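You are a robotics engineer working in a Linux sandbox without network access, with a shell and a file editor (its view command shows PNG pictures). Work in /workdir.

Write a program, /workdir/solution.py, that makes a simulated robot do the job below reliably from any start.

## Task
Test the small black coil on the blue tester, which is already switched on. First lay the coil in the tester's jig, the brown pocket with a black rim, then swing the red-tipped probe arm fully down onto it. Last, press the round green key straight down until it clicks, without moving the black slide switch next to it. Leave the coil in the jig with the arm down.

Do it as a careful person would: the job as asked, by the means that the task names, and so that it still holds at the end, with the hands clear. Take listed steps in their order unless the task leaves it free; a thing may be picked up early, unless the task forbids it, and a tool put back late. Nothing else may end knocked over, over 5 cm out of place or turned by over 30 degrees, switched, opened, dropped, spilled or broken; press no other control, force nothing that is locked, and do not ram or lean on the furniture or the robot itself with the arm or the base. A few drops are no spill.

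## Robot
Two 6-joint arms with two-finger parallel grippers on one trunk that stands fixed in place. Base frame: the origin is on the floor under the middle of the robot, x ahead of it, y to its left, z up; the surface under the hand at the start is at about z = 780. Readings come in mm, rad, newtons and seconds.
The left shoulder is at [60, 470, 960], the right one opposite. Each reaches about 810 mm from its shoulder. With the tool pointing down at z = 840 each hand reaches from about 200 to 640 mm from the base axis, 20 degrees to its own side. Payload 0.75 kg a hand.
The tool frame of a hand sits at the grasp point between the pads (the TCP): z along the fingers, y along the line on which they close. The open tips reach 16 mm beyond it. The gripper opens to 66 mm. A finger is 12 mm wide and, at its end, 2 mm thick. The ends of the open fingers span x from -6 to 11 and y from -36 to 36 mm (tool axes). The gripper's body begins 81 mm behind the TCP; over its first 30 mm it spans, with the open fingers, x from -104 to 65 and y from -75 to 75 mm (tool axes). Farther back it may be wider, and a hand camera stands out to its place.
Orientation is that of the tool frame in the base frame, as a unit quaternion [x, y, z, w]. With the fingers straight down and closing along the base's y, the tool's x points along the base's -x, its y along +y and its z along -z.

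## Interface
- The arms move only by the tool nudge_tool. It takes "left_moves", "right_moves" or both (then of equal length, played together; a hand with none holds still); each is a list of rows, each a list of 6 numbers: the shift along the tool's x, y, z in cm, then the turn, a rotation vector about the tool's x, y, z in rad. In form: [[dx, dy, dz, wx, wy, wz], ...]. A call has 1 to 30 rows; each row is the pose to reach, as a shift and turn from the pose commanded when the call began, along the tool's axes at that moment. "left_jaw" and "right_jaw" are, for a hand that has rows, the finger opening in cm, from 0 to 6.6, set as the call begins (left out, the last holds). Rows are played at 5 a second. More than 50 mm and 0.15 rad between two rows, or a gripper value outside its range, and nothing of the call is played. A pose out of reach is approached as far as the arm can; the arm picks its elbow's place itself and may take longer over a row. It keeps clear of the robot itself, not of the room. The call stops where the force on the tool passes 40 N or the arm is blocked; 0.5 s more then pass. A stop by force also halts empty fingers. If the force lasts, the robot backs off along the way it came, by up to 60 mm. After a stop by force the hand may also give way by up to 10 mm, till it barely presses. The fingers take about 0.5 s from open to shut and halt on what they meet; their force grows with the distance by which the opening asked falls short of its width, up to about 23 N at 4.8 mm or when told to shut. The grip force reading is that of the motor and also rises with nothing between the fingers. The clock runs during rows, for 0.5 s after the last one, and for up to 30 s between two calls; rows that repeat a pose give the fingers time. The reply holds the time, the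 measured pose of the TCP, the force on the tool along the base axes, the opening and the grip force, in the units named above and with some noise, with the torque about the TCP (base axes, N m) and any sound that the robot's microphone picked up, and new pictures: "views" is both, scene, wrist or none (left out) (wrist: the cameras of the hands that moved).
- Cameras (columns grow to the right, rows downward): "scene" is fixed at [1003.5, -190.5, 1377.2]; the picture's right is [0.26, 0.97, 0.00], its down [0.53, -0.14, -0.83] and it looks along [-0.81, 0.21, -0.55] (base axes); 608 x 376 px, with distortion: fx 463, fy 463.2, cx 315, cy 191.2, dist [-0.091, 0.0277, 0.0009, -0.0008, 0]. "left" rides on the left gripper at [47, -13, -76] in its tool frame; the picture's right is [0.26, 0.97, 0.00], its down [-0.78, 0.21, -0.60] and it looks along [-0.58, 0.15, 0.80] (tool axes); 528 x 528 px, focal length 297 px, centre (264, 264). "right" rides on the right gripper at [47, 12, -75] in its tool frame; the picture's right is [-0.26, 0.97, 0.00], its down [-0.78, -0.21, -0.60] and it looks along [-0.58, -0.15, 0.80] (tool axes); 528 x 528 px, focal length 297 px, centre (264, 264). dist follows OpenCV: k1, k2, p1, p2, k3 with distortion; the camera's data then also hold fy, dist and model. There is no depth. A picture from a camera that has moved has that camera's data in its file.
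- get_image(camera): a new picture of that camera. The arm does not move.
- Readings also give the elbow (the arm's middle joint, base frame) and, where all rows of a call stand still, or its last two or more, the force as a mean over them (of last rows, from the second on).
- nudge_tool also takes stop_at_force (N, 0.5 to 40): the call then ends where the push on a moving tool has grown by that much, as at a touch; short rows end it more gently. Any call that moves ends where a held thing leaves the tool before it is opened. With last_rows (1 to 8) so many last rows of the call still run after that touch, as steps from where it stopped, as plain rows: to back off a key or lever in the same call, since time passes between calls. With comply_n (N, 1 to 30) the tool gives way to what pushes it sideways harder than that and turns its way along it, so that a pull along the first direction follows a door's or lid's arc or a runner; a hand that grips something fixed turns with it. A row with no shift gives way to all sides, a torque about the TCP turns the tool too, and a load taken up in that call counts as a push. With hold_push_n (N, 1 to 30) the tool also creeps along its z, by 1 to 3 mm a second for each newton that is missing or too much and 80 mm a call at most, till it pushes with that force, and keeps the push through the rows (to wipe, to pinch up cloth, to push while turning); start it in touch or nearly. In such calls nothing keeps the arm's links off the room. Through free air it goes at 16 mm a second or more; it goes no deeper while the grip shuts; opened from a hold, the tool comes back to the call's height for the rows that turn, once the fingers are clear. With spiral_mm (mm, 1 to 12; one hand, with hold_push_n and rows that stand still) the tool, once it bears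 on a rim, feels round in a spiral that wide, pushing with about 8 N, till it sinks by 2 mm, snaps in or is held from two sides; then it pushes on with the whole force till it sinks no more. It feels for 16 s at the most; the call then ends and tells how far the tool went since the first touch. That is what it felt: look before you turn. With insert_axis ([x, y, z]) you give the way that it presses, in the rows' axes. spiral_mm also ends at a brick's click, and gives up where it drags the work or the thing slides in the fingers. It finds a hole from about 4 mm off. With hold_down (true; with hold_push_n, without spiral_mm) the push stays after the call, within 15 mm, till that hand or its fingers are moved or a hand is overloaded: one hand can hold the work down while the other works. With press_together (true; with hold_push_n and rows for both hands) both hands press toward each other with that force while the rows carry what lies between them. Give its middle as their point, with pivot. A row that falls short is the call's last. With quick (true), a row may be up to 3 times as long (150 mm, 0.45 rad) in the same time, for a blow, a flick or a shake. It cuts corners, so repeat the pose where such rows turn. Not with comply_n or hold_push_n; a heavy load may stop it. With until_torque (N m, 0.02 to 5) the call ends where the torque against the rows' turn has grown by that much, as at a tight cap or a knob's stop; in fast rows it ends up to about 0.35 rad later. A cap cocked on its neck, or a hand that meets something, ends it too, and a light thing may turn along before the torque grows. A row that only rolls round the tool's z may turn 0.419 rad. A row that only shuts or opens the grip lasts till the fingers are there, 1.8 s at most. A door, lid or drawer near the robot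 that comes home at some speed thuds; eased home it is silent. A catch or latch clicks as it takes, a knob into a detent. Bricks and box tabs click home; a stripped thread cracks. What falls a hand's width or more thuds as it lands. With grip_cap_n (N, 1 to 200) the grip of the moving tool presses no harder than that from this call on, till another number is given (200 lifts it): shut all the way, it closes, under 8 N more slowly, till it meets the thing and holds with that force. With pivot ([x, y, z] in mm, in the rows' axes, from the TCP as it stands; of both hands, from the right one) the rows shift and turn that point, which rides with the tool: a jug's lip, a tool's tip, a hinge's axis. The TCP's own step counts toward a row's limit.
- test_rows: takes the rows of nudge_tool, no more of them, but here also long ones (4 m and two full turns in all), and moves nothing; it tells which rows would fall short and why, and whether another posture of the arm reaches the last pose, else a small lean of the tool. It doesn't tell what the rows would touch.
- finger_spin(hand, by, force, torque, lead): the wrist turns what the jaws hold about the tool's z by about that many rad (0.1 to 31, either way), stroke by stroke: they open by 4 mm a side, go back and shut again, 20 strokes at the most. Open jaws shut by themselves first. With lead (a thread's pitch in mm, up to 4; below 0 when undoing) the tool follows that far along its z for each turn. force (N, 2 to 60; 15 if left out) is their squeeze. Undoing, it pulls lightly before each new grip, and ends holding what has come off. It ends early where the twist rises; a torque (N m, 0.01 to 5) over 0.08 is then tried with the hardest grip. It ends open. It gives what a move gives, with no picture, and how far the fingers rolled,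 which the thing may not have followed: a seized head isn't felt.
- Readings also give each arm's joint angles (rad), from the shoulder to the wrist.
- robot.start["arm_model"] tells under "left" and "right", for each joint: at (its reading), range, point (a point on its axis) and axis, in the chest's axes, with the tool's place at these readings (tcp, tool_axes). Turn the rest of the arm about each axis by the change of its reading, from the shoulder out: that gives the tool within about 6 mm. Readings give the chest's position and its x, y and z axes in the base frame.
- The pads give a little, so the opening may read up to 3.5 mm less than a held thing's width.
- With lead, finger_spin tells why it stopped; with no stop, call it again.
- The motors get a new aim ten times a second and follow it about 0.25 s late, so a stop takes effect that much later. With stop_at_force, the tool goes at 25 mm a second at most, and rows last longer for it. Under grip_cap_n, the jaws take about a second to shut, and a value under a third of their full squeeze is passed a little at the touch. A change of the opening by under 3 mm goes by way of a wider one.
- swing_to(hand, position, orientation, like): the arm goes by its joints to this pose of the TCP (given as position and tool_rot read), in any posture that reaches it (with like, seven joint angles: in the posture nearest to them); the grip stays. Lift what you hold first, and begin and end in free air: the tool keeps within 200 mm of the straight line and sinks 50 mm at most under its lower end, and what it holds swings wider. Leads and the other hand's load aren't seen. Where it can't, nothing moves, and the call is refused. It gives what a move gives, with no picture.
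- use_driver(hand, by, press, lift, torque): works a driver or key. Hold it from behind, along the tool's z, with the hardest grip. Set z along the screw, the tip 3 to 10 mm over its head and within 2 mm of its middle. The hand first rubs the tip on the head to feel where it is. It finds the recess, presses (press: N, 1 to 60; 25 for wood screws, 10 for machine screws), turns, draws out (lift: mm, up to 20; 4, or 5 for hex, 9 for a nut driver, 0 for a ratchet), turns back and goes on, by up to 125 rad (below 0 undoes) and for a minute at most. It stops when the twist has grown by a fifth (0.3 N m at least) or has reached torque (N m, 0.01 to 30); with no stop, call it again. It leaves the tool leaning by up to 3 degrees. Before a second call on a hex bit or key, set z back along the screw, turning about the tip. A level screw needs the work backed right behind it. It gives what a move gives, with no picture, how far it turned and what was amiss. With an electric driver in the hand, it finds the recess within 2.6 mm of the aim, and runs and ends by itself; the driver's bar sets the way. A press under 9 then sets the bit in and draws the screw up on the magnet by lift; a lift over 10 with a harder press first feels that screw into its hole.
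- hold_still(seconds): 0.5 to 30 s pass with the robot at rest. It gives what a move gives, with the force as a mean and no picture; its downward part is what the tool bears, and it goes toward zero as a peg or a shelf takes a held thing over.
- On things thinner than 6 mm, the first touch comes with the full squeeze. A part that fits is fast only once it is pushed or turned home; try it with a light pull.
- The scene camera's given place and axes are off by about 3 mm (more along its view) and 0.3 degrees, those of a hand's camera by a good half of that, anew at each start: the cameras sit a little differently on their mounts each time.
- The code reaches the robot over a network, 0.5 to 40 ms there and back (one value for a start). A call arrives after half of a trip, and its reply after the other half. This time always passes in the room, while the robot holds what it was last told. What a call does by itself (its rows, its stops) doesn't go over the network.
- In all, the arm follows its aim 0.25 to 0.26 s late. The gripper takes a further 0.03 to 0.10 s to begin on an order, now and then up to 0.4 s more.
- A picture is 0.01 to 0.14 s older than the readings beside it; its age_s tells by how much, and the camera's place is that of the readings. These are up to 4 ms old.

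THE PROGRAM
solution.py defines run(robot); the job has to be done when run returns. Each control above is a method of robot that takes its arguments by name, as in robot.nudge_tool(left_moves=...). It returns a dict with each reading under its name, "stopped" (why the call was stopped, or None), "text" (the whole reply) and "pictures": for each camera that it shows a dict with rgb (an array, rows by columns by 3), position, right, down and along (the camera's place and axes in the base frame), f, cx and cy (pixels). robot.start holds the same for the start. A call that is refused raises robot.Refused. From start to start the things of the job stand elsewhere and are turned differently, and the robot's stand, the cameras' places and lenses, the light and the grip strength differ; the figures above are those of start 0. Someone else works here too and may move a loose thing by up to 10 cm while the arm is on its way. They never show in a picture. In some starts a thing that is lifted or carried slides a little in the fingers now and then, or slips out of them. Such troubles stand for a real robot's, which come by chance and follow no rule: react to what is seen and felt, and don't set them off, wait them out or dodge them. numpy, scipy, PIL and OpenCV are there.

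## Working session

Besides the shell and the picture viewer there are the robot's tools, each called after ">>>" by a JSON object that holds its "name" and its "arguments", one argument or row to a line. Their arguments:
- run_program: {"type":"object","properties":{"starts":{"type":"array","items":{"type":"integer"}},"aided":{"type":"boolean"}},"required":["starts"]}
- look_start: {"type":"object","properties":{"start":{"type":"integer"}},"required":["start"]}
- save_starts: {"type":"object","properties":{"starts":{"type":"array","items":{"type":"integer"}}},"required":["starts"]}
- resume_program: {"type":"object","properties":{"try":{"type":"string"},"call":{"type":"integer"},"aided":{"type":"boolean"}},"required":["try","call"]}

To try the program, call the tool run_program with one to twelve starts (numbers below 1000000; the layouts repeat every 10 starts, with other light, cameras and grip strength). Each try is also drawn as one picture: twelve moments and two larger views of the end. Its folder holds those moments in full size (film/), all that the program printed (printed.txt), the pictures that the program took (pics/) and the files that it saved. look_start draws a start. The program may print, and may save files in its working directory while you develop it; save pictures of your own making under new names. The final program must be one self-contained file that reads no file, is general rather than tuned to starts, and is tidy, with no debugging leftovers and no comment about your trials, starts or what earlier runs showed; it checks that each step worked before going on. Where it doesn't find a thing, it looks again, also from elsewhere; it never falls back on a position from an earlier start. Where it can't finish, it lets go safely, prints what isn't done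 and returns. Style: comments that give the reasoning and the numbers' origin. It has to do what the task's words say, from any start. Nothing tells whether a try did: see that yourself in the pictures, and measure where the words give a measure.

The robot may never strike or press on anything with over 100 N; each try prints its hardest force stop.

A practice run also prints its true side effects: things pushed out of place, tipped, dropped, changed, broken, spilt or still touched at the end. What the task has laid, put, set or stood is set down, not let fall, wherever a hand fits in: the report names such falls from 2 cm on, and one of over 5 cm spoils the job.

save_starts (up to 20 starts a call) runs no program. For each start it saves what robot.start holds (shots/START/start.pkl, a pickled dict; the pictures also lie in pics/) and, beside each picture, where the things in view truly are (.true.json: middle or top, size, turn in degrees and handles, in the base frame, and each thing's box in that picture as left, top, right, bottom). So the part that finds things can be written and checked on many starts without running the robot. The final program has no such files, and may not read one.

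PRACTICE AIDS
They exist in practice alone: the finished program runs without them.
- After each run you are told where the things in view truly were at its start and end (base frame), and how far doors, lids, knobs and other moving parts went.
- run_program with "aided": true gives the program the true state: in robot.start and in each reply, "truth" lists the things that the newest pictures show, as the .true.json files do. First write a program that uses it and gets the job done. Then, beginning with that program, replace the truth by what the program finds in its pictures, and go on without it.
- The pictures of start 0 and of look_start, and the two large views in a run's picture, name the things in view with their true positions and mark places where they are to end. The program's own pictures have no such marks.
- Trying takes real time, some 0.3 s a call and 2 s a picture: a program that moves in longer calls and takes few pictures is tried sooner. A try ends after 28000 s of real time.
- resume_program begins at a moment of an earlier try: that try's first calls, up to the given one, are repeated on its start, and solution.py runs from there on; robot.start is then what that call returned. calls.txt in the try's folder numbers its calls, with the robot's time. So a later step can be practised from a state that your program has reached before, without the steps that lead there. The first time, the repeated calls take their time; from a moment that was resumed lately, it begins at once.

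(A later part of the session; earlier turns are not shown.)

>>> {"name": "run_program", "arguments": {
  "starts": [1,2,3,4,5,7,8,9],
  "aided": true
}}

```text
start 1: the program ran to its end; ended at 105 s after 79 calls; force stops 0; side effects: none; picture: runs/007_start1/film.png
truly, at the start (base frame, mm): pulser coil middle [277.0, -114.0, 790.0], turned 38.0 degrees; tester jig top [407.0, 65.0, 822.0], turned -90.0 degrees; probe arm middle [476.0, 65.0, 910.0], turned to 105.0 degrees (shut 0.0, open 105.0); test key middle [397.0, -38.0, 824.0], slid to -0.0 (shut 0.0, open 4.0); tester switch middle [400.0, 5.0, 825.0], slid to 16.0 (shut 0.0, open 16.0); label-side dust flap middle [505.0, -88.0, 834.0], turned to -11.5 degrees (shut 90.0, open 0.0); far-side dust flap middle [514.0, -137.0, 834.0], turned to -6.1 degrees (shut 90.0, open 0.0); lid tuck middle [541.0, -70.0, 873.0], turned to 15.3 degrees (shut 90.0, open 0.0); label-side dust flap middle [516.0, -184.0, 834.0], turned to -11.9 degrees (shut 90.0, open 0.0); lid tuck middle [555.0, -156.0, 871.0], turned to 15.3 degrees (shut 90.0, open 0.0); carton lid middle [536.0, -69.0, 847.0], turned to -14.3 degrees (shut 90.0, open 0.0); carton lid middle [545.0, -157.0, 845.0], turned to -24.4 degrees (shut 90.0, open 0.0); far-side dust flap middle [515.0, -41.0, 834.0], turned to -14.8 degrees (shut 90.0, open 0.0); coil tester middle [421.0, 20.0, 818.0], turned -90.0 degrees; open carton middle [515.0, -160.0, 802.0], turned -84.0 degrees; open carton middle [510.0, -65.0, 802.0], turned -99.0 degrees
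truly, at the end (base frame, mm): pulser coil middle [407.0, 68.0, 832.0], turned 89.0 degrees; tester jig top [407.0, 65.0, 822.0], turned -90.0 degrees; probe arm middle [399.0, 65.0, 850.0], turned to -0.0 degrees (shut 0.0, open 105.0); test key middle [397.0, -38.0, 824.0], slid to -0.0 (shut 0.0, open 4.0); lid middle [300.0, 540.0, 990.0], turned -90.0 degrees; water bottle middle [300.0, 540.0, 886.0], turned -90.0 degrees; folding carton middle [511.0, -429.0, 821.0], turned 19.0 degrees; folding carton middle [510.0, -429.0, 819.0], turned 16.0 degrees; folding carton middle [509.0, -428.0, 816.0], turned 16.0 degrees; folding carton middle [509.0, -430.0, 814.0], turned 16.0 degrees; folding carton middle [509.0, -431.0, 811.0], turned 18.0 degrees; folding carton middle [509.0, -432.0, 805.0], turned 21.0 degrees; folding carton middle [508.0, -435.0, 800.0], turned 21.0 degrees; folding carton middle [508.0, -436.0, 797.0], turned 23.0 degrees; folding carton middle [509.0, -437.0, 792.0], turned 24.0 degrees; bottom lid middle [525.0, -471.0, 824.0], turned to -9.0 degrees (shut 90.0, open 0.0)
truly, parts that move: probe arm turns from 0 (shut) to 105 (open) degrees: 105 at the start, -0.2 to 105 on the way, -0 at the end; test key slides from 0 (shut) to 4 (open) mm: -0 at the start, -0 to 4 on the way, -0 at the end; tester switch slides from 0 (shut) to 16 (open) mm: 16 at the start, 16 to 16 on the way, 16 at the end; label-side dust flap turns from 90 (shut) to 0 (open) degrees: -11.5 at the start, -11.5 to -11.5 on the way, -11.5 at the end; far-side dust flap turns from 90 (shut) to 0 (open) degrees: -6.1 at the start, -6.1 to -6.1 on the way, -6.1 at the end; lid tuck turns from 90 (shut) to 0 (open) degrees: 15.3 at the start, 15.3 to 15.3 on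 the way, 15.3 at the end; label-side dust flap turns from 90 (shut) to 0 (open) degrees: -11.9 at the start, -11.9 to -11.9 on the way, -11.9 at the end; lid tuck turns from 90 (shut) to 0 (open) degrees: 15.3 at the start, 15.3 to 15.3 on the way, 15.3 at the end

start 2: the program ran to its end; ended at 205 s after 133 calls; force stops 0; side effects: none; picture: runs/007_start2/film.png
truly, at the start (base frame, mm): pulser coil middle [277.0, -199.0, 790.0], turned -120.0 degrees; tester jig top [407.0, 115.0, 822.0], turned -90.0 degrees; probe arm middle [476.0, 115.0, 910.0], turned to 105.0 degrees (shut 0.0, open 105.0); test key middle [397.0, 12.0, 824.0], slid to -0.0 (shut 0.0, open 4.0); tester switch middle [400.0, 55.0, 825.0], slid to 16.0 (shut 0.0, open 16.0); coil tester middle [421.0, 70.0, 818.0], turned -90.0 degrees; rubber stamp middle [520.0, 320.0, 819.0], turned -82.0 degrees; label-side dust flap middle [505.0, -38.0, 834.0], turned to -11.5 degrees (shut 90.0, open 0.0); lid tuck middle [541.0, -20.0, 873.0], turned to 15.3 degrees (shut 90.0, open 0.0); far-side dust flap middle [514.0, -87.0, 834.0], turned to -6.1 degrees (shut 90.0, open 0.0); lid tuck middle [555.0, -106.0, 871.0], turned to 15.3 degrees (shut 90.0, open 0.0); label-side dust flap middle [516.0, -134.0, 834.0], turned to -11.9 degrees (shut 90.0, open 0.0); far-side dust flap middle [515.0, 9.0, 834.0], turned to -14.8 degrees (shut 90.0, open 0.0); carton lid middle [536.0, -19.0, 847.0], turned to -14.3 degrees (shut 90.0, open 0.0); carton lid middle [545.0, -107.0, 845.0], turned to -24.4 degrees (shut 90.0, open 0.0); lid middle [300.0, 590.0, 990.0], turned -90.0 degrees
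truly, at the end (base frame, mm): pulser coil middle [233.0, -79.0, 790.0], turned -89.0 degrees; tester jig top [407.0, 115.0, 822.0], turned -90.0 degrees; probe arm middle [476.0, 115.0, 910.0], turned to 105.0 degrees (shut 0.0, open 105.0); test key middle [397.0, 12.0, 824.0], slid to -0.0 (shut 0.0, open 4.0); lid middle [300.0, 590.0, 990.0], turned -90.0 degrees; top far-side dust flap middle [501.0, -348.0, 822.0], turned to 9.0 degrees (shut 90.0, open 0.0); top far-side dust flap middle [502.0, -347.0, 819.0], turned to 4.5 degrees (shut 90.0, open 0.0); top far-side dust flap middle [502.0, -347.0, 815.0], turned to -0.0 degrees (shut 90.0, open 0.0); folding carton middle [511.0, -379.0, 821.0], turned 19.0 degrees; top far-side dust flap middle [500.0, -350.0, 810.0], turned to 0.0 degrees (shut 90.0, open 0.0); folding carton middle [510.0, -379.0, 819.0], turned 16.0 degrees; folding carton middle [509.0, -378.0, 816.0], turned 16.0 degrees; folding carton middle [509.0, -380.0, 814.0], turned 16.0 degrees; top far-side dust flap middle [498.0, -352.0, 804.0], turned to -0.0 degrees (shut 90.0, open 0.0); folding carton middle [509.0, -381.0, 811.0], turned 18.0 degrees; folding carton middle [509.0, -382.0, 805.0], turned 21.0 degrees
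truly, parts that move: probe arm turns from 0 (shut) to 105 (open) degrees: 105 at the start, 105 to 105 on the way, 105 at the end; test key slides from 0 (shut) to 4 (open) mm: -0 at the start, -0 to -0 on the way, -0 at the end; tester switch slides from 0 (shut) to 16 (open) mm: 16 at the start, 16 to 16 on the way, 16 at the end; label-side dust flap turns from 90 (shut) to 0 (open) degrees: -11.5 at the start, -11.5 to -11.5 on the way, -11.5 at the end; lid tuck turns from 90 (shut) to 0 (open) degrees: 15.3 at the start, 15.3 to 15.3 on the way, 15.3 at the end; far-side dust flap turns from 90 (shut) to 0 (open) degrees: -6.1 at the start, -6.1 to -6.1 on the way, -6.1 at the end; lid tuck turns from 90 (shut) to 0 (open) degrees: 15.3 at the start, 15.3 to 15.3 on the way, 15.3 at the end; label-side dust flap turns from 90 (shut) to 0 (open) degrees: -11.9 at the start, -11.9 to -11.9 on the way, -11.9 at the end
EXC   File "solution.py", line 1117, in run
    try: _run(robot)
         ~~~~^^^^^^^
  File "solution.py", line 1087, in run
    job.lay_coil()
    ~~~~~~~~~~~~^^
  File "solution.py", line 1019, in lay_coil
    raise Setback("the coil is not in the jig")
<run_path>.Setback: the coil is not in the jig

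start 3: the program ran to its end; ended at 169 s after 136 calls; force stops 0; side effects: none; picture: runs/007_start3/film.png
truly, at the start (base frame, mm): pulser coil middle [418.0, -129.0, 790.0], turned -149.0 degrees; tester jig top [457.0, 165.0, 822.0], turned -90.0 degrees; probe arm middle [526.0, 165.0, 910.0], turned to 105.0 degrees (shut 0.0, open 105.0); test key middle [447.0, 62.0, 824.0], slid to -0.0 (shut 0.0, open 4.0); tester switch middle [450.0, 105.0, 825.0], slid to 16.0 (shut 0.0, open 16.0); coil tester middle [471.0, 120.0, 818.0], turned -90.0 degrees; far-side dust flap middle [565.0, 59.0, 834.0], turned to -14.8 degrees (shut 90.0, open 0.0); label-side dust flap middle [555.0, 12.0, 834.0], turned to -11.5 degrees (shut 90.0, open 0.0); lid tuck middle [591.0, 30.0, 873.0], turned to 15.3 degrees (shut 90.0, open 0.0); far-side dust flap middle [564.0, -37.0, 834.0], turned to -6.1 degrees (shut 90.0, open 0.0); label-side dust flap middle [566.0, -84.0, 834.0], turned to -11.9 degrees (shut 90.0, open 0.0); rubber stamp middle [570.0, 370.0, 819.0], turned -82.0 degrees; carton lid middle [586.0, 31.0, 847.0], turned to -14.3 degrees (shut 90.0, open 0.0); lid tuck middle [605.0, -56.0, 871.0], turned to 15.3 degrees (shut 90.0, open 0.0); carton lid middle [595.0, -57.0, 845.0], turned to -24.4 degrees (shut 90.0, open 0.0); open carton middle [560.0, 35.0, 802.0], turned -99.0 degrees
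truly, at the end (base frame, mm): pulser coil middle [391.0, -36.0, 790.0], turned -90.0 degrees; tester jig top [457.0, 165.0, 822.0], turned -90.0 degrees; probe arm middle [526.0, 165.0, 910.0], turned to 105.0 degrees (shut 0.0, open 105.0); test key middle [447.0, 62.0, 824.0], slid to -0.0 (shut 0.0, open 4.0); tester switch middle [450.0, 105.0, 825.0], slid to 16.0 (shut 0.0, open 16.0); label-side dust flap middle [555.0, 12.0, 834.0], turned to -11.5 degrees (shut 90.0, open 0.0); far-side dust flap middle [564.0, -37.0, 834.0], turned to -6.1 degrees (shut 90.0, open 0.0); coil tester middle [471.0, 120.0, 818.0], turned -90.0 degrees; open carton middle [565.0, -60.0, 802.0], turned -84.0 degrees; label-side dust flap middle [566.0, -84.0, 834.0], turned to -11.9 degrees (shut 90.0, open 0.0); open carton middle [560.0, 35.0, 802.0], turned -99.0 degrees; bottom tuck middle [535.0, -150.0, 789.0], turned to 0.0 degrees (shut 90.0, open 0.0); bottom tuck middle [534.0, -152.0, 786.0], turned to 0.0 degrees (shut 90.0, open 0.0); far-side dust flap middle [565.0, 59.0, 834.0], turned to -14.8 degrees (shut 90.0, open 0.0); bottom tuck middle [533.0, -154.0, 783.0], turned to 0.0 degrees (shut 90.0, open 0.0); carton lid middle [586.0, 31.0, 847.0], turned to -14.3 degrees (shut 90.0, open 0.0)
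truly, parts that move: probe arm turns from 0 (shut) to 105 (open) degrees: 105 at the start, 105 to 105 on the way, 105 at the end; test key slides from 0 (shut) to 4 (open) mm: -0 at the start, -0 to -0 on the way, -0 at the end; tester switch slides from 0 (shut) to 16 (open) mm: 16 at the start, 16 to 16 on the way, 16 at the end; far-side dust flap turns from 90 (shut) to 0 (open) degrees: -14.8 at the start, -14.8 to -14.8 on the way, -14.8 at the end; label-side dust flap turns from 90 (shut) to 0 (open) degrees: -11.5 at the start, -11.5 to -11.5 on the way, -11.5 at the end; lid tuck turns from 90 (shut) to 0 (open) degrees: 15.3 at the start, 15.3 to 15.3 on the way, 15.3 at the end; far-side dust flap turns from 90 (shut) to 0 (open) degrees: -6.1 at the start, -6.1 to -6.1 on the way, -6.1 at the end; label-side dust flap turns from 90 (shut) to 0 (open) degrees: -11.9 at the start, -11.9 to -11.9 on the way, -11.9 at the end
EXC   File "solution.py", line 1117, in run
    try: _run(robot)
         ~~~~^^^^^^^
  File "solution.py", line 1087, in run
    job.lay_coil()
    ~~~~~~~~~~~~^^
  File "solution.py", line 1019, in lay_coil
    raise Setback("the coil is not in the jig")
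<run_path>.Setback: the coil is not in the jig

start 4: the program ran to its end; ended at 193 s after 140 calls; force stops 0; side effects: none; picture: runs/007_start4/film.png
truly, at the start (base frame, mm): pulser coil middle [420.0, -212.0, 790.0], turned 52.0 degrees; tester jig top [407.0, 165.0, 822.0], turned -90.0 degrees; probe arm middle [476.0, 165.0, 910.0], turned to 105.0 degrees (shut 0.0, open 105.0); test key middle [397.0, 62.0, 824.0], slid to -0.0 (shut 0.0, open 4.0); label-side dust flap middle [516.0, -84.0, 834.0], turned to -11.9 degrees (shut 90.0, open 0.0); far-side dust flap middle [514.0, -37.0, 834.0], turned to -6.1 degrees (shut 90.0, open 0.0); lid tuck middle [555.0, -56.0, 871.0], turned to 15.3 degrees (shut 90.0, open 0.0); label-side dust flap middle [505.0, 12.0, 834.0], turned to -11.5 degrees (shut 90.0, open 0.0); carton lid middle [545.0, -57.0, 845.0], turned to -24.4 degrees (shut 90.0, open 0.0); lid tuck middle [541.0, 30.0, 873.0], turned to 15.3 degrees (shut 90.0, open 0.0); tester switch middle [400.0, 105.0, 825.0], slid to 16.0 (shut 0.0, open 16.0); bottom tuck middle [485.0, -150.0, 789.0], turned to 0.0 degrees (shut 90.0, open 0.0); carton lid middle [536.0, 31.0, 847.0], turned to -14.3 degrees (shut 90.0, open 0.0); bottom tuck middle [484.0, -152.0, 786.0], turned to 0.0 degrees (shut 90.0, open 0.0); open carton middle [515.0, -60.0, 802.0], turned -84.0 degrees; bottom tuck middle [484.0, -153.0, 783.0], turned to 0.0 degrees (shut 90.0, open 0.0)
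truly, at the end (base frame, mm): pulser coil middle [407.0, 166.0, 832.0], turned -91.0 degrees; tester jig top [406.0, 165.0, 822.0], turned -90.0 degrees; probe arm middle [399.0, 165.0, 850.0], turned to -0.0 degrees (shut 0.0, open 105.0); test key middle [396.0, 62.0, 824.0], slid to -0.0 (shut 0.0, open 4.0); top far-side dust flap middle [501.0, -298.0, 822.0], turned to 9.0 degrees (shut 90.0, open 0.0); folding carton middle [511.0, -329.0, 821.0], turned 19.0 degrees; folding carton middle [510.0, -329.0, 819.0], turned 16.0 degrees; top far-side dust flap middle [502.0, -297.0, 819.0], turned to 4.5 degrees (shut 90.0, open 0.0); folding carton middle [509.0, -328.0, 816.0], turned 16.0 degrees; folding carton middle [509.0, -330.0, 814.0], turned 16.0 degrees; bottom lid middle [522.0, -371.0, 821.0], turned to -4.5 degrees (shut 90.0, open 0.0); bottom lid middle [525.0, -371.0, 824.0], turned to -9.0 degrees (shut 90.0, open 0.0); top far-side dust flap middle [502.0, -296.0, 815.0], turned to -0.0 degrees (shut 90.0, open 0.0); folding carton middle [509.0, -331.0, 811.0], turned 18.0 degrees; bottom lid middle [521.0, -371.0, 816.0], turned to 0.0 degrees (shut 90.0, open 0.0); bottom lid middle [521.0, -373.0, 814.0], turned to 0.0 degrees (shut 90.0, open 0.0)
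truly, parts that move: probe arm turns from 0 (shut) to 105 (open) degrees: 105 at the start, -0.2 to 105 on the way, -0 at the end; test key slides from 0 (shut) to 4 (open) mm: -0 at the start, -0 to 4 on the way, -0 at the end; label-side dust flap turns from 90 (shut) to 0 (open) degrees: -11.9 at the start, -11.9 to -11.9 on the way, -11.9 at the end; far-side dust flap turns from 90 (shut) to 0 (open) degrees: -6.1 at the start, -14.8 to -6.1 on the way, -14.8 at the end; lid tuck turns from 90 (shut) to 0 (open) degrees: 15.3 at the start, 15.3 to 15.3 on the way, 15.3 at the end; label-side dust flap turns from 90 (shut) to 0 (open) degrees: -11.5 at the start, -11.5 to -11.5 on the way, -11.5 at the end; carton lid turns from 90 (shut) to 0 (open) degrees: -24.4 at the start, -24.4 to -24.4 on the way, -24.4 at the end; lid tuck turns from 90 (shut) to 0 (open) degrees: 15.3 at the start, 15.3 to 15.3 on the way, 15.3 at the end

start 5: the program ran to its end; ended at 170 s after 130 calls; force stops 0; side effects: none; picture: runs/007_start5/film.png
truly, at the start (base frame, mm): pulser coil middle [432.0, -64.0, 790.0], turned -121.0 degrees; tester jig top [407.0, 115.0, 822.0], turned -90.0 degrees; probe arm middle [476.0, 115.0, 910.0], turned to 105.0 degrees (shut 0.0, open 105.0); test key middle [397.0, 12.0, 824.0], slid to -0.0 (shut 0.0, open 4.0); tester switch middle [400.0, 55.0, 825.0], slid to 16.0 (shut 0.0, open 16.0); coil tester middle [421.0, 70.0, 818.0], turned -90.0 degrees; label-side dust flap middle [505.0, -38.0, 834.0], turned to -11.5 degrees (shut 90.0, open 0.0); lid tuck middle [541.0, -20.0, 873.0], turned to 15.3 degrees (shut 90.0, open 0.0); far-side dust flap middle [514.0, -87.0, 834.0], turned to -6.1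 degrees (shut 90.0, open 0.0); far-side dust flap middle [515.0, 9.0, 834.0], turned to -14.8 degrees (shut 90.0, open 0.0); carton lid middle [536.0, -19.0, 847.0], turned to -14.3 degrees (shut 90.0, open 0.0); label-side dust flap middle [516.0, -134.0, 834.0], turned to -11.9 degrees (shut 90.0, open 0.0); lid tuck middle [555.0, -106.0, 871.0], turned to 15.3 degrees (shut 90.0, open 0.0); carton lid middle [545.0, -107.0, 845.0], turned to -24.4 degrees (shut 90.0, open 0.0); open carton middle [510.0, -15.0, 802.0], turned -99.0 degrees; open carton middle [515.0, -110.0, 802.0], turned -84.0 degrees
truly, at the end (base frame, mm): pulser coil middle [405.0, 118.0, 832.0], turned -90.0 degrees; tester jig top [405.0, 116.0, 822.0], turned -89.0 degrees; probe arm middle [398.0, 115.0, 850.0], turned to -0.0 degrees (shut 0.0, open 105.0); test key middle [396.0, 12.0, 824.0], slid to -0.0 (shut 0.0, open 4.0); water bottle middle [300.0, 590.0, 886.0], turned -90.0 degrees; top far-side dust flap middle [501.0, -348.0, 822.0], turned to 9.0 degrees (shut 90.0, open 0.0); top far-side dust flap middle [502.0, -347.0, 819.0], turned to 4.5 degrees (shut 90.0, open 0.0); top far-side dust flap middle [502.0, -346.0, 815.0], turned to -0.0 degrees (shut 90.0, open 0.0); top far-side dust flap middle [501.0, -348.0, 813.0], turned to 0.0 degrees (shut 90.0, open 0.0); folding carton middle [511.0, -379.0, 821.0], turned 19.0 degrees; folding carton middle [510.0, -379.0, 819.0], turned 16.0 degrees; top far-side dust flap middle [500.0, -350.0, 810.0], turned to 0.0 degrees (shut 90.0, open 0.0); top far-side dust flap middle [499.0, -350.0, 809.0], turned to -0.0 degrees (shut 90.0, open 0.0); folding carton middle [509.0, -378.0, 816.0], turned 16.0 degrees; folding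 carton middle [509.0, -380.0, 814.0], turned 16.0 degrees; top far-side dust flap middle [498.0, -352.0, 804.0], turned to -0.0 degrees (shut 90.0, open 0.0)
truly, parts that move: probe arm turns from 0 (shut) to 105 (open) degrees: 105 at the start, -0.2 to 105 on the way, -0 at the end; test key slides from 0 (shut) to 4 (open) mm: -0 at the start, -0 to 4 on the way, -0 at the end; tester switch slides from 0 (shut) to 16 (open) mm: 16 at the start, 16 to 16 on the way, 16 at the end; label-side dust flap turns from 90 (shut) to 0 (open) degrees: -11.5 at the start, -11.5 to -11.5 on the way, -11.5 at the end; lid tuck turns from 90 (shut) to 0 (open) degrees: 15.3 at the start, 15.3 to 15.3 on the way, 15.3 at the end; far-side dust flap turns from 90 (shut) to 0 (open) degrees: -6.1 at the start, -6.1 to -6.1 on the way, -6.1 at the end; far-side dust flap turns from 90 (shut) to 0 (open) degrees: -14.8 at the start, -14.8 to -14.8 on the way, -14.8 at the end; carton lid turns from 90 (shut) to 0 (open) degrees: -14.3 at the start, -14.3 to -14.3 on the way, -14.3 at the end

start 7: the program ran to its end; ended at 233 s after 156 calls; force stops 0; side effects: carton a  lid was changed; picture: runs/007_start7/film.png
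truly, at the start (base frame, mm): pulser coil middle [283.0, -142.0, 790.0], turned 57.0 degrees; tester jig top [407.0, 65.0, 822.0], turned -90.0 degrees; probe arm middle [476.0, 65.0, 910.0], turned to 105.0 degrees (shut 0.0, open 105.0); test key middle [397.0, -38.0, 824.0], slid to -0.0 (shut 0.0, open 4.0); tester switch middle [400.0, 5.0, 825.0], slid to 16.0 (shut 0.0, open 16.0); lid tuck middle [541.0, -70.0, 873.0], turned to 15.3 degrees (shut 90.0, open 0.0); label-side dust flap middle [505.0, -88.0, 834.0], turned to -11.5 degrees (shut 90.0, open 0.0); far-side dust flap middle [514.0, -137.0, 834.0], turned to -6.1 degrees (shut 90.0, open 0.0); far-side dust flap middle [515.0, -41.0, 834.0], turned to -14.8 degrees (shut 90.0, open 0.0); carton lid middle [536.0, -69.0, 847.0], turned to -14.3 degrees (shut 90.0, open 0.0); coil tester middle [421.0, 20.0, 818.0], turned -90.0 degrees; lid tuck middle [555.0, -156.0, 871.0], turned to 15.3 degrees (shut 90.0, open 0.0); label-side dust flap middle [516.0, -184.0, 834.0], turned to -11.9 degrees (shut 90.0, open 0.0); carton lid middle [545.0, -157.0, 845.0], turned to -24.4 degrees (shut 90.0, open 0.0); open carton middle [510.0, -65.0, 802.0], turned -99.0 degrees; open carton middle [515.0, -160.0, 802.0], turned -84.0 degrees
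truly, at the end (base frame, mm): pulser coil middle [403.0, 64.0, 832.0], turned 90.0 degrees; tester jig top [407.0, 65.0, 822.0], turned -90.0 degrees; probe arm middle [476.0, 65.0, 910.0], turned to 105.0 degrees (shut 0.0, open 105.0); test key middle [397.0, -38.0, 824.0], slid to -0.0 (shut 0.0, open 4.0); lid middle [300.0, 540.0, 990.0], turned -90.0 degrees; water bottle middle [300.0, 540.0, 886.0], turned -90.0 degrees; top far-side dust flap middle [501.0, -398.0, 822.0], turned to 9.0 degrees (shut 90.0, open 0.0); top far-side dust flap middle [502.0, -397.0, 819.0], turned to 4.5 degrees (shut 90.0, open 0.0); top far-side dust flap middle [502.0, -396.0, 815.0], turned to -0.0 degrees (shut 90.0, open 0.0); top far-side dust flap middle [501.0, -398.0, 813.0], turned to 0.0 degrees (shut 90.0, open 0.0); top far-side dust flap middle [500.0, -400.0, 810.0], turned to 0.0 degrees (shut 90.0, open 0.0); top far-side dust flap middle [498.0, -402.0, 804.0], turned to -0.0 degrees (shut 90.0, open 0.0); folding carton middle [511.0, -429.0, 821.0], turned 19.0 degrees; top far-side dust flap middle [498.0, -404.0, 799.0], turned to 0.0 degrees (shut 90.0, open 0.0); top far-side dust flap middle [497.0, -405.0, 796.0], turned to 0.0 degrees (shut 90.0, open 0.0); top tuck middle [529.0, -348.0, 830.0], turned to 12.0 degrees (shut 90.0, open 0.0)
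truly, parts that move: probe arm turns from 0 (shut) to 105 (open) degrees: 105 at the start, 105 to 105 on the way, 105 at the end; test key slides from 0 (shut) to 4 (open) mm: -0 at the start, -0 to -0 on the way, -0 at the end; tester switch slides from 0 (shut) to 16 (open) mm: 16 at the start, 16 to 16 on the way, 16 at the end; lid tuck turns from 90 (shut) to 0 (open) degrees: 15.3 at the start, 15.3 to 15.3 on the way, 15.3 at the end; label-side dust flap turns from 90 (shut) to 0 (open) degrees: -11.5 at the start, -11.5 to -11.5 on the way, -11.5 at the end; far-side dust flap turns from 90 (shut) to 0 (open) degrees: -6.1 at the start, -6.1 to -6.1 on the way, -6.1 at the end; far-side dust flap turns from 90 (shut) to 0 (open) degrees: -14.8 at the start, -14.8 to -14.8 on the way, -14.8 at the end; carton lid turns from 90 (shut) to 0 (open) degrees: -14.3 at the start, -14.3 to -14.3 on the way, -14.3 at the end
EXC   File "solution.py", line 1117, in run
    try: _run(robot)
         ~~~~^^^^^^^
  File "solution.py", line 1087, in run
    job.lay_coil()
    ~~~~~~~~~~~~^^
  File "solution.py", line 1019, in lay_coil
    raise Setback("the coil is not in the jig")
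<run_path>.Setback: the coil is not in the jig

start 8: the program ran to its end; ended at 248 s after 154 calls; force stops 0; side effects: none; picture: runs/007_start8/film.png
truly, at the start (base frame, mm): pulser coil middle [406.0, -161.0, 790.0], turned -50.0 degrees; tester jig top [407.0, 115.0, 822.0], turned -90.0 degrees; probe arm middle [476.0, 115.0, 910.0], turned to 105.0 degrees (shut 0.0, open 105.0); test key middle [397.0, 12.0, 824.0], slid to -0.0 (shut 0.0, open 4.0); tester switch middle [400.0, 55.0, 825.0], slid to 16.0 (shut 0.0, open 16.0); label-side dust flap middle [505.0, -38.0, 834.0], turned to -11.5 degrees (shut 90.0, open 0.0); far-side dust flap middle [514.0, -87.0, 834.0], turned to -6.1 degrees (shut 90.0, open 0.0); lid tuck middle [541.0, -20.0, 873.0], turned to 15.3 degrees (shut 90.0, open 0.0); coil tester middle [421.0, 70.0, 818.0], turned -90.0 degrees; label-side dust flap middle [516.0, -134.0, 834.0], turned to -11.9 degrees (shut 90.0, open 0.0); lid tuck middle [555.0, -106.0, 871.0], turned to 15.3 degrees (shut 90.0, open 0.0); far-side dust flap middle [515.0, 9.0, 834.0], turned to -14.8 degrees (shut 90.0, open 0.0); carton lid middle [536.0, -19.0, 847.0], turned to -14.3 degrees (shut 90.0, open 0.0); carton lid middle [545.0, -107.0, 845.0], turned to -24.4 degrees (shut 90.0, open 0.0); open carton middle [510.0, -15.0, 802.0], turned -99.0 degrees; open carton middle [515.0, -110.0, 802.0], turned -84.0 degrees
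truly, at the end (base frame, mm): pulser coil middle [408.0, 112.0, 832.0], turned 93.0 degrees; tester jig top [407.0, 115.0, 822.0], turned -90.0 degrees; probe arm middle [476.0, 115.0, 910.0], turned to 105.0 degrees (shut 0.0, open 105.0); test key middle [397.0, 12.0, 824.0], slid to -0.0 (shut 0.0, open 4.0); lid middle [300.0, 590.0, 990.0], turned -90.0 degrees; top far-side dust flap middle [501.0, -348.0, 822.0], turned to 9.0 degrees (shut 90.0, open 0.0); top far-side dust flap middle [502.0, -347.0, 819.0], turned to 4.5 degrees (shut 90.0, open 0.0); top far-side dust flap middle [502.0, -347.0, 815.0], turned to -0.0 degrees (shut 90.0, open 0.0); folding carton middle [511.0, -379.0, 821.0], turned 19.0 degrees; folding carton middle [510.0, -379.0, 819.0], turned 16.0 degrees; top far-side dust flap middle [499.0, -350.0, 809.0], turned to -0.0 degrees (shut 90.0, open 0.0); folding carton middle [509.0, -378.0, 816.0], turned 16.0 degrees; folding carton middle [509.0, -380.0, 814.0], turned 16.0 degrees; top far-side dust flap middle [498.0, -352.0, 804.0], turned to -0.0 degrees (shut 90.0, open 0.0); folding carton middle [509.0, -381.0, 811.0], turned 18.0 degrees; folding carton middle [509.0, -382.0, 805.0], turned 21.0 degrees
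truly, parts that move: probe arm turns from 0 (shut) to 105 (open) degrees: 105 at the start, 105 to 105 on the way, 105 at the end; test key slides from 0 (shut) to 4 (open) mm: -0 at the start, -0 to -0 on the way, -0 at the end; tester switch slides from 0 (shut) to 16 (open) mm: 16 at the start, 16 to 16 on the way, 16 at the end; label-side dust flap turns from 90 (shut) to 0 (open) degrees: -11.5 at the start, -11.5 to -11.5 on the way, -11.5 at the end; far-side dust flap turns from 90 (shut) to 0 (open) degrees: -6.1 at the start, -6.1 to -6.1 on the way, -6.1 at the end; lid tuck turns from 90 (shut) to 0 (open) degrees: 15.3 at the start, 15.3 to 15.3 on the way, 15.3 at the end; label-side dust flap turns from 90 (shut) to 0 (open) degrees: -11.9 at the start, -11.9 to -11.9 on the way, -11.9 at the end; lid tuck turns from 90 (shut) to 0 (open) degrees: 15.3 at the start, 15.3 to 15.3 on the way, 15.3 at the end
EXC   File "solution.py", line 1117, in run
    try: _run(robot)
         ~~~~^^^^^^^
  File "solution.py", line 1087, in run
    job.lay_coil()
    ~~~~~~~~~~~~^^
  File "solution.py", line 1019, in lay_coil
    raise Setback("the coil is not in the jig")
<run_path>.Setback: the coil is not in the jig

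start 9: the program ran to its end; ended at 201 s after 137 calls; force stops 0; side effects: none; picture: runs/007_start9/film.png
truly, at the start (base frame, mm): pulser coil middle [339.0, -152.0, 790.0], turned 87.0 degrees; tester jig top [407.0, 65.0, 822.0], turned -90.0 degrees; probe arm middle [476.0, 65.0, 910.0], turned to 105.0 degrees (shut 0.0, open 105.0); test key middle [397.0, -38.0, 824.0], slid to -0.0 (shut 0.0, open 4.0); tester switch middle [400.0, 5.0, 825.0], slid to 16.0 (shut 0.0, open 16.0); label-side dust flap middle [505.0, -88.0, 834.0], turned to -11.5 degrees (shut 90.0, open 0.0); lid tuck middle [541.0, -70.0, 873.0], turned to 15.3 degrees (shut 90.0, open 0.0); far-side dust flap middle [514.0, -137.0, 834.0], turned to -6.1 degrees (shut 90.0, open 0.0); lid tuck middle [555.0, -156.0, 871.0], turned to 15.3 degrees (shut 90.0, open 0.0); label-side dust flap middle [516.0, -184.0, 834.0], turned to -11.9 degrees (shut 90.0, open 0.0); carton lid middle [536.0, -69.0, 847.0], turned to -14.3 degrees (shut 90.0, open 0.0); far-side dust flap middle [515.0, -41.0, 834.0], turned to -14.8 degrees (shut 90.0, open 0.0); coil tester middle [421.0, 20.0, 818.0], turned -90.0 degrees; carton lid middle [545.0, -157.0, 845.0], turned to -24.4 degrees (shut 90.0, open 0.0); open carton middle [510.0, -65.0, 802.0], turned -99.0 degrees; open carton middle [515.0, -160.0, 802.0], turned -84.0 degrees
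truly, at the end (base frame, mm): pulser coil middle [407.0, 63.0, 832.0], turned 90.0 degrees; tester jig top [406.0, 66.0, 822.0], turned -89.0 degrees; probe arm middle [398.0, 66.0, 850.0], turned to -0.0 degrees (shut 0.0, open 105.0); test key middle [397.0, -37.0, 824.0], slid to -0.0 (shut 0.0, open 4.0); lid middle [300.0, 540.0, 990.0], turned -90.0 degrees; water bottle middle [300.0, 540.0, 886.0], turned -90.0 degrees; top far-side dust flap middle [501.0, -398.0, 822.0], turned to 9.0 degrees (shut 90.0, open 0.0); folding carton middle [511.0, -429.0, 821.0], turned 19.0 degrees; top tuck middle [529.0, -348.0, 830.0], turned to 12.0 degrees (shut 90.0, open 0.0); top lid middle [538.0, -373.0, 824.0], turned to 10.0 degrees (shut 90.0, open 0.0); top label-side dust flap middle [541.0, -385.0, 823.0], turned to -12.0 degrees (shut 90.0, open 0.0); top lid middle [540.0, -374.0, 820.0], turned to 5.0 degrees (shut 90.0, open 0.0); bottom lid middle [525.0, -471.0, 824.0], turned to -9.0 degrees (shut 90.0, open 0.0); bottom lid middle [524.0, -471.0, 818.0], turned to -1.8 degrees (shut 90.0, open 0.0); bottom tuck middle [485.0, -250.0, 789.0], turned to 0.0 degrees (shut 90.0, open 0.0); rubber stamp middle [520.0, 270.0, 819.0], turned -82.0 degrees
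truly, parts that move: probe arm turns from 0 (shut) to 105 (open) degrees: 105 at the start, -0.2 to 105 on the way, -0 at the end; test key slides from 0 (shut) to 4 (open) mm: -0 at the start, -0 to 4 on the way, -0 at the end; tester switch slides from 0 (shut) to 16 (open) mm: 16 at the start, 16 to 16 on the way, 16 at the end; label-side dust flap turns from 90 (shut) to 0 (open) degrees: -11.5 at the start, -11.5 to -11.5 on the way, -11.5 at the end; lid tuck turns from 90 (shut) to 0 (open) degrees: 15.3 at the start, 15.3 to 15.3 on the way, 15.3 at the end; far-side dust flap turns from 90 (shut) to 0 (open) degrees: -6.1 at the start, -6.1 to -6.1 on the way, -6.1 at the end; lid tuck turns from 90 (shut) to 0 (open) degrees: 15.3 at the start, 15.3 to 15.3 on the way, 15.3 at the end; label-side dust flap turns from 90 (shut) to 0 (open) degrees: -11.9 at the start, -11.9 to -11.9 on the way, -11.9 at the end
```

```bash
cd /workdir && for s in 1 2 3 4 5 7 8 9; do echo "=== $s"; grep -E '^>>|!!' runs/007_start$s/log.txt | grep -v -E '^>> (\[|pinch|jig grip None)' | sed 's/<run_path>.Arm object at 0x[0-9a-f]*//' | cut -c1-190; done
```

```text
=== 1
>> jig grip Grip(arm=<>, turn=4.71238898038469, lean=0.3490658503988659) 38.0
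>> seated at [2.44 2.5  5.91]
  [55] !! None ['heard: thud']
  [74] !! None ['heard: click, click']
>> push 2 [-0.46 -0.39 -0.29] [10.4 12.7 15.4]
=== 2
>> ferry right (3.141592653589793, 0.3490658503988659) 24.968994140625 [290. -80. 780.] 89.83173640666526
>> ferry right (3.141592653589793, 0) 63.9224853515625 [300. -70. 780.] 90.18432599227987
>> ferry right (3.141592653589793, 0) 52.93798828125 [310. -70. 780.] 90.19938493110526
>> the coil is no longer where it was
>> the coil is not to be seen
>> jig grip Grip(arm=<>, turn=4.71238898038469, lean=0.3490658503988659) 99.0
>> the coil is no longer where it was
>> the coil is not to be seen
=== 3
>> ferry right (3.141592653589793, 0) 73.0 [390. -40. 780.] 89.9557517783058
>> ferry right (3.141592653589793, 0) 51.98448944091797 [390. -40. 780.] 90.21146593019371
>> ferry right (3.141592653589793, 0) 51.98448944091797 [390. -40. 780.] 90.28587590000313
>> ferry right (3.141592653589793, 0) 48.968994140625 [390. -40. 780.] 90.34651010168245
>> ferry right (3.141592653589793, 0) 51.98448944091797 [390. -40. 780.] 90.39187297278745
>> ferry right (3.141592653589793, 0) 55.96898651123047 [390. -40. 780.] 90.43507888072237
=== 4
>> ferry right (3.141592653589793, 0) 42.93798828125 [370. -50. 780.] 90.80840731810234
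>> ferry right (3.141592653589793, 0) 68.0 [370. -50. 780.] 90.47933509242048
>> jig grip Grip(arm=<>, turn=4.71238898038469, lean=0.3490658503988659) -1.0155010223388672
>> ferry right (4.71238898038469, 0) 33.0 [310.  30. 780.] 90.49550004515538
>> jig grip Grip(arm=<>, turn=1.5707963267948966, lean=0.3490658503988659) 32.92249298095703
>> seated at [-1.82 -1.5  -2.49]
  [122] !! None ['heard: thud']
  [135] !! None ['heard: click']
>> push 2 [ 0.09 -0.57 -1.52] [ 1.7 -3.4 15.1]
=== 5
>> ferry right (3.141592653589793, 0) 10.953498840332031 [310. -70. 780.] 90.03073730719787
>> ferry right (3.141592653589793, 0) 30.9844970703125 [280.   0. 780.] 89.5230694812808
>> the coil is no longer where it was
>> ferry right (4.71238898038469, 0) 18.9844970703125 [260. -50. 780.] 59.544589100209826
>> jig grip Grip(arm=<>, turn=4.71238898038469, lean=0.3490658503988659) 78.0
>> seated at [ 2.85  1.68 -2.26]
  [126] !! None ['heard: click']
>> push 2 [ 0.82  1.64 -0.31] [-12.   18.8   4.1]
=== 7
>> ferry right (3.141592653589793, 0) 89.87598419189453 [ 300. -110.  780.] 61.042837456484776
>> ferry right (3.141592653589793, 0) 55.9534912109375 [ 310. -100.  780.] 61.40565674062398
>> jig grip Grip(arm=<>, turn=4.71238898038469, lean=0.3490658503988659) 43.0
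>> the tester is not to be seen
>> ferry right (0.0, 0.3490658503988659) -25.0 [290.   0. 780.] -58.3656862267543
>> the coil is no longer where it was
>> the coil is not to be seen
>> the coil is not to be seen
=== 8
>> ferry right (3.141592653589793, 0) 25.0 [300. -70. 780.] 90.53069524924653
>> the coil is no longer where it was
>> ferry right (0.0, 0) 43.93799591064453 [290. -50. 780.] 119.8917735894333
>> jig grip Grip(arm=<>, turn=1.5707963267948966, lean=0.3490658503988659) 37.984493255615234
>> the tester is not to be seen
>> the coil is not to be seen
>> the coil is not to be seen
>> the coil is not to be seen
=== 9
>> ferry right (3.141592653589793, 0) 73.0 [ 310. -100.  780.] 59.935490799389484
>> jig grip Grip(arm=<>, turn=4.71238898038469, lean=0.3490658503988659) 36.968997955322266
>> the coil is no longer where it was
>> the coil is not to be seen
>> jig grip Grip(arm=<>, turn=4.71238898038469, lean=0.3490658503988659) 95.9844970703125
>> seated at [ 2.53 -0.3  -1.79]
  [132] !! None ['heard: click, click']
>> push 2 [ 0.02 -0.08  0.94] [-1.5 -3.  10.5]
```

```bash
cd /workdir && sed -n 1,200p runs/007_start7/log.txt | cut -c1-170 | awk '/jig grip Grip/{f=1} f' | head -48; echo ======; awk '/ferry right \(0.0/{f=1} f' runs/007_start8/log.txt | cut -c1-170 | awk '/jig grip Grip/{f=1} f' | head -32
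```

```text
>> jig grip Grip(arm=<<run_path>.Arm object at 0x7fca8f5523c0>, turn=4.71238898038469, lean=0.3490658503988659) 43.0
  [59] t=71.7 left to [307. -93. 858.] miss [-2.2 -1.5  1.3] F [-7.8 23.1  0.5] w 46.0
  [60] coil 78 {'black': 1.0, 'brass': 0.57, 'copper': 0.95} (array([304.15, -98.46, 780.01]), array([-0.03, -0.05, 61.82])) 
  [61] t=73.5 left to [304. -98. 810.] miss [ 1.6  2.5 -1.7] F [-0.5  3.6  4.2] w 46.0
  [62] t=74.2 left to [304. -98. 810.] miss [ 0.1 -0.1 -1.6] F [-0.3  2.4 -7. ] w 46.0
  [63] t=75.0 left to [304. -98. 810.] miss [ 0.5  0.4 -1.1] F [ 0.8 -1.8 -6.6] w 46.0
  [64] coil 69 {'black': 0.88, 'brass': 0.79, 'copper': 0.95} (array([303.8 , -96.19, 780.01]), array([-0.04, -0.03, 61.96])) 
  [65] t=76.2 left to [304. -96. 788.] miss [ 0.2 -0.2  2.6] F [ 0.6 -5.4  5.2] w 46.0
  [66] t=77.0 left to [304. -96. 788.] miss [ 0.9 -1.7  2. ] F [-6.4 24.7  2.6] w 46.0
  [67] t=77.7 left to [304. -96. 788.] miss [-0.3  1.7 -3.6] F [  7.5 -27.4  -6. ] w 46.0
  [68] coil 72 {'black': 0.85, 'brass': 0.62, 'copper': 0.85} (array([304.38, -95.23, 779.99]), array([-0.05,  0.  , 61.94])) 
  [69] t=78.7 left to [304. -95. 788.] miss [-0.   0.6 -2.7] F [  7.3 -25.7  -5.9] w 46.0
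  [70] t=79.4 left to [304. -95. 788.] miss [ 0.8 -0.2 -0.3] F [-1.2  5.4 -6.7] w 46.0
  [72] t=82.2 left to [306. -96. 805.] miss [ 0.6 -3.6 10. ] F [-1.6  1.7 -8.2] w 23.8
  [73] held 45 {'black': 0.92, 'brass': 0.6, 'copper': 0.82} (array([-1.57, -0.53, 24.87]), array([-115.89,  115.7 ,  -20.4 ])) 
  [74] t=85.4 left to [412.  64. 858.] miss [-1.9 -1.8 -2.1] F [ 11.4 -18.2  -4.4] w 22.4
  [75] held 36 {'black': 0.91, 'brass': 0.5, 'copper': 0.56} (array([-3.8 , -0.68, 28.34]), array([-113.64,  114.02,  -23.15])) 
  [75] tester 42 {'panel': 0.21, 'display': 0.34, 'jig': 0.9}  
>> the tester is not to be seen
  [79] t=97.8 left to [300. 376. 985.] miss [-0.9 -0.   2.2] F [12.6 -5.4  2. ] w 46.4
  [80] t=100.5 right to [ 478. -184.  985.] miss [ 3.5  0.5 -0.8] F [-22.6 -16.1  -9.3] w 35.9
  [81] coil 30 {'black': 0.49, 'brass': 0.3} (array([ 520.18, -151.65,  780.01]), array([ 0.02, -0.  , 89.87])) 
  [81] coil 30 {'black': 0.55, 'brass': 0.17, 'copper': 0.15} (array([ 631.63, -124.09,  780.  ]), array([  0.  ,   0.  , 111.89])) 
  [81] coil 27 {'black': 0.55, 'copper': 0.2} (array([403.95, -64.72, 780.  ]), array([-0.  , -0.  ,  1.64])) 
  [81] coil 15 {'black': 0.16, 'brass': 0.37} (array([ 570.01, -354.56,  780.  ]), array([  0.  ,  -0.  , -14.43])) 
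  [82] t=104.4 right to [ 300. -376.  985.] miss [ 0.8 -0.1  1.3] F [11.3  6.1  1.7] w 35.9
  [83] t=107.1 left to [556. 574. 985.] miss [ 1.9 -2.3 -5.6] F [-24.4  -4.8  -8.3] w 46.4
  [84] coil 32 {'black': 0.45, 'brass': 0.46} (array([584.88, 498.48, 780.  ]), array([-0.  , -0.02, -7.51])) 
  [84] coil 19 {'black': 0.09, 'brass': 0.6} (array([623.6 , 423.51, 780.  ]), array([-0.01,  0.01, -0.37])) 
  [84] coil 40 {'black': 0.84, 'copper': 0.1} (array([602.62, 544.2 , 779.99]), array([-0.02, -0.  ,  3.31])) 
  [84] coil 26 {'black': 0.77, 'copper': 0.11} (array([642.58, 544.91, 780.  ]), array([-0.  ,  0.  ,  0.99])) 
  [85] t=111.6 left to [274. 166. 985.] miss [ 1.2  2.8 -3.1] F [-8.1 12.  -5.5] w 46.4
  [86] coil 32 {'black': 0.29, 'brass': 0.88, 'copper': 0.1} (array([ 644.98, -190.05,  780.  ]), array([ -0.  ,   0.01, 154.43])) 
  [86] coil 23 {'black': 0.35, 'brass': 0.29} (array([574.41,   7.91, 780.  ]), array([  0.01,  -0.  , -23.96])) 
  [86] coil 28 {'black': 0.41, 'brass': 0.21, 'copper': 0.2} (array([493.88, 277.7 , 780.  ]), array([-0.  ,  0.  , 75.23])) 
  [86] coil 23 {'black': 0.3, 'brass': 0.42} (array([ 618.09, -265.22,  780.  ]), array([-0.  ,  0.  , 94.71])) 
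  [87] t=114.8 left to [300. 376. 985.] miss [-0.9 -2.1  3.1] F [12.3 -6.1  1.8] w 46.4
  [88] t=116.3 right to [ 350. -200.  985.] miss [ 0.6 -3.4 -2.2] F [-11.1 -11.1  -6.5] w 35.9
  [89] coil 32 {'black': 0.4, 'brass': 0.45, 'copper': 0.15} (array([671.47,   7.48, 780.  ]), array([ 0.  ,  0.  , 72.59])) 
  [89] coil 25 {'black': 0.28, 'brass': 0.61} (array([725.35, 109.45, 780.  ]), array([-0.  , -0.  ,  6.64])) 
  [89] coil 34 {'black': 0.38, 'brass': 0.67, 'copper': 0.1} (array([584.92, -74.31, 780.  ]), array([ 0.  , -0.  , 62.07])) 
  [89] coil 22 {'black': 0.29, 'brass': 0.35} (array([686.85, 109.7 , 780.  ]), array([0. , 0. , 3.2])) 
  [90] t=119.1 right to [ 300. -376.  985.] miss [-0.7  5.   1.6] F [11.9  6.1  2.1] w 35.9
  [91] t=121.7 left to [313.  30. 985.] miss [ 0.2  0.  -3.7] F [-10.9  20.1  -7.5] w 46.4
  [92] coil 15 {'black': 0.24, 'brass': 0.18} (array([218.66, -67.13, 780.  ]), array([-0.  , -0.  , 91.33])) 
  [92] coil 20 {'black': 0.27, 'brass': 0.29, 'copper': 0.05} (array([ 210.42, -103.9 ,  780.  ]), array([ 0.01,  0.01, 84.29])) 
  [92] coil 25 {'black': 0.39, 'brass': 0.14, 'copper': 0.25} (array([364.15, -53.4 , 780.  ]), array([ 0.  , -0.01, 32.5 ])) 
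  [92] coil 56 {'black': 0.84, 'brass': 0.35, 'copper': 0.35} (array([ 584.91, -145.84,  780.  ]), array([  0.  ,   0.  , -17.46])) 
======
>> jig grip Grip(arm=<<run_path>.Arm object at 0x7f834264a3c0>, turn=1.5707963267948966, lean=0.3490658503988659) 37.984493255615234
  [50] t=79.9 left to [280. -45. 858.] miss [-1.4 -0.6 -1. ] F [-12.7  22.   -0.7] w 46.1
  [51] coil 78 {'black': 1.0, 'brass': 0.74, 'copper': 1.0} (array([289.1 , -51.28, 780.  ]), array([ -0.01,  -0.01, 121.39])) 
  [52] t=81.7 left to [289. -51. 810.] miss [-1.1 -0.2 -1. ] F [-14.7  23.8   2.2] w 46.1
  [53] coil 78 {'black': 0.98, 'brass': 0.69, 'copper': 0.85} (array([288.34, -48.58, 780.04]), array([ -0.04,  -0.02, 120.96])) 
  [54] t=82.9 left to [288. -49. 788.] miss [-0.3  0.5  0.7] F [ 3.8 -6.4  4.1] w 46.1
  [55] coil 77 {'black': 0.93, 'brass': 0.69, 'copper': 0.9} (array([287.56, -47.59, 780.02]), array([ -0.05,  -0.03, 121.18])) 
  [57] t=85.9 left to [287. -48. 802.] miss [ 2. -1.  4.] F [ 0.   1.3 -9.2] w 22.3
  [58] held 46 {'black': 0.97, 'brass': 1.0, 'copper': 1.0} (array([ 0.64, -0.47, 22.95]), array([117.68, 117.07,  18.9 ])) 
  [60] t=93.9 left to [413. 110. 855.] miss [-2.4  1.4 -2.7] F [  9.2 -13.5  -4.3] w 22.3
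  [61] held 42 {'black': 0.91, 'brass': 0.44, 'copper': 1.0} (array([ 0.48,  0.54, 24.4 ]), array([117.15, 116.48,  19.37])) 
  [61] tester 18 {'panel': 0.15, 'display': 0.18, 'jig': 0.17, 'key': 0.43}  
>> the tester is not to be seen
  [66] t=106.9 left to [300. 376. 985.] miss [0.6 1.8 2.7] F [11.5 -6.2  2.7] w 46.4
  [67] t=109.4 right to [ 448. -145.  985.] miss [-0.3  0.3 -2.7] F [-16.4 -14.1  -6.8] w 36.0
  [68] coil 17 {'black': 0.23, 'brass': 0.04, 'copper': 0.3} (array([382.13, -14.53, 780.  ]), array([ 0.01, -0.01, 58.5 ])) 
  [68] coil 41 {'black': 0.59, 'brass': 0.53, 'copper': 0.1} (array([627.54,  27.22, 779.99]), array([-0.  , -0.  , 13.67])) 
  [68] coil 29 {'black': 0.42, 'brass': 0.15, 'copper': 0.35} (array([587.82, -21.37, 780.  ]), array([ -0.  ,   0.  , 101.53])) 
  [68] coil 29 {'black': 0.49, 'brass': 0.17, 'copper': 0.2} (array([ 516.96, -124.58,  780.  ]), array([  0.02,   0.01, 167.83])) 
  [69] t=113.4 right to [ 300. -376.  985.] miss [0.6 1.4 2.3] F [11.2  3.9  1.2] w 36.0
  [70] t=114.3 left to [290. 326. 985.] miss [ 0.2 -0.1 -1.4] F [-10.2   6.4  -6.6] w 46.4
  [71] coil 41 {'black': 0.47, 'brass': 0.54, 'copper': 0.3} (array([578.6 , 308.34, 780.  ]), array([  0.,  -0., 117.])) 
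  [71] coil 25 {'black': 0.26, 'brass': 0.48} (array([665.36, 281.05, 780.  ]), array([-0.01,  0.  , 97.18])) 
  [71] coil 0 {} (array([452., 298., 780.]), array([0., 0., 0.])) 
  [71] coil 35 {'black': 0.45, 'brass': 0.48} (array([688.86, 168.33, 780.  ]), array([-0.  ,  0.  , 67.46])) 
  [72] t=118.3 left to [562. 541. 985.] miss [-0.5 -2.8 -6.2] F [-24.5  -3.6  -8.4] w 46.4
  [73] coil 26 {'black': 0.33, 'brass': 0.48} (array([622.33, 393.73, 780.  ]), array([-0.01, -0.  , 84.62])) 
  [73] coil 24 {'black': 0.36, 'brass': 0.27, 'copper': 0.1} (array([650.38, 566.15, 780.  ]), array([-0.01, -0.  ,  9.08])) 
  [73] coil 34 {'black': 0.6, 'brass': 0.12, 'copper': 0.05} (array([689.76, 568.16, 780.  ]), array([  0.01,   0.  , -11.25])) 
  [73] coil 41 {'black': 0.73, 'brass': 0.2, 'copper': 0.05} (array([664.82, 566.7 , 780.  ]), array([ 0.01,  0.  , -2.72])) 
  [74] t=122.1 left to [300. 376. 985.] miss [ 2.9 -1.1  3.3] F [12.8 -3.2  2.2] w 46.4
  [75] t=123.7 right to [ 350. -200.  985.] miss [ 0.2 -2.1 -1.9] F [-10.1 -10.6  -4.9] w 36.0
```

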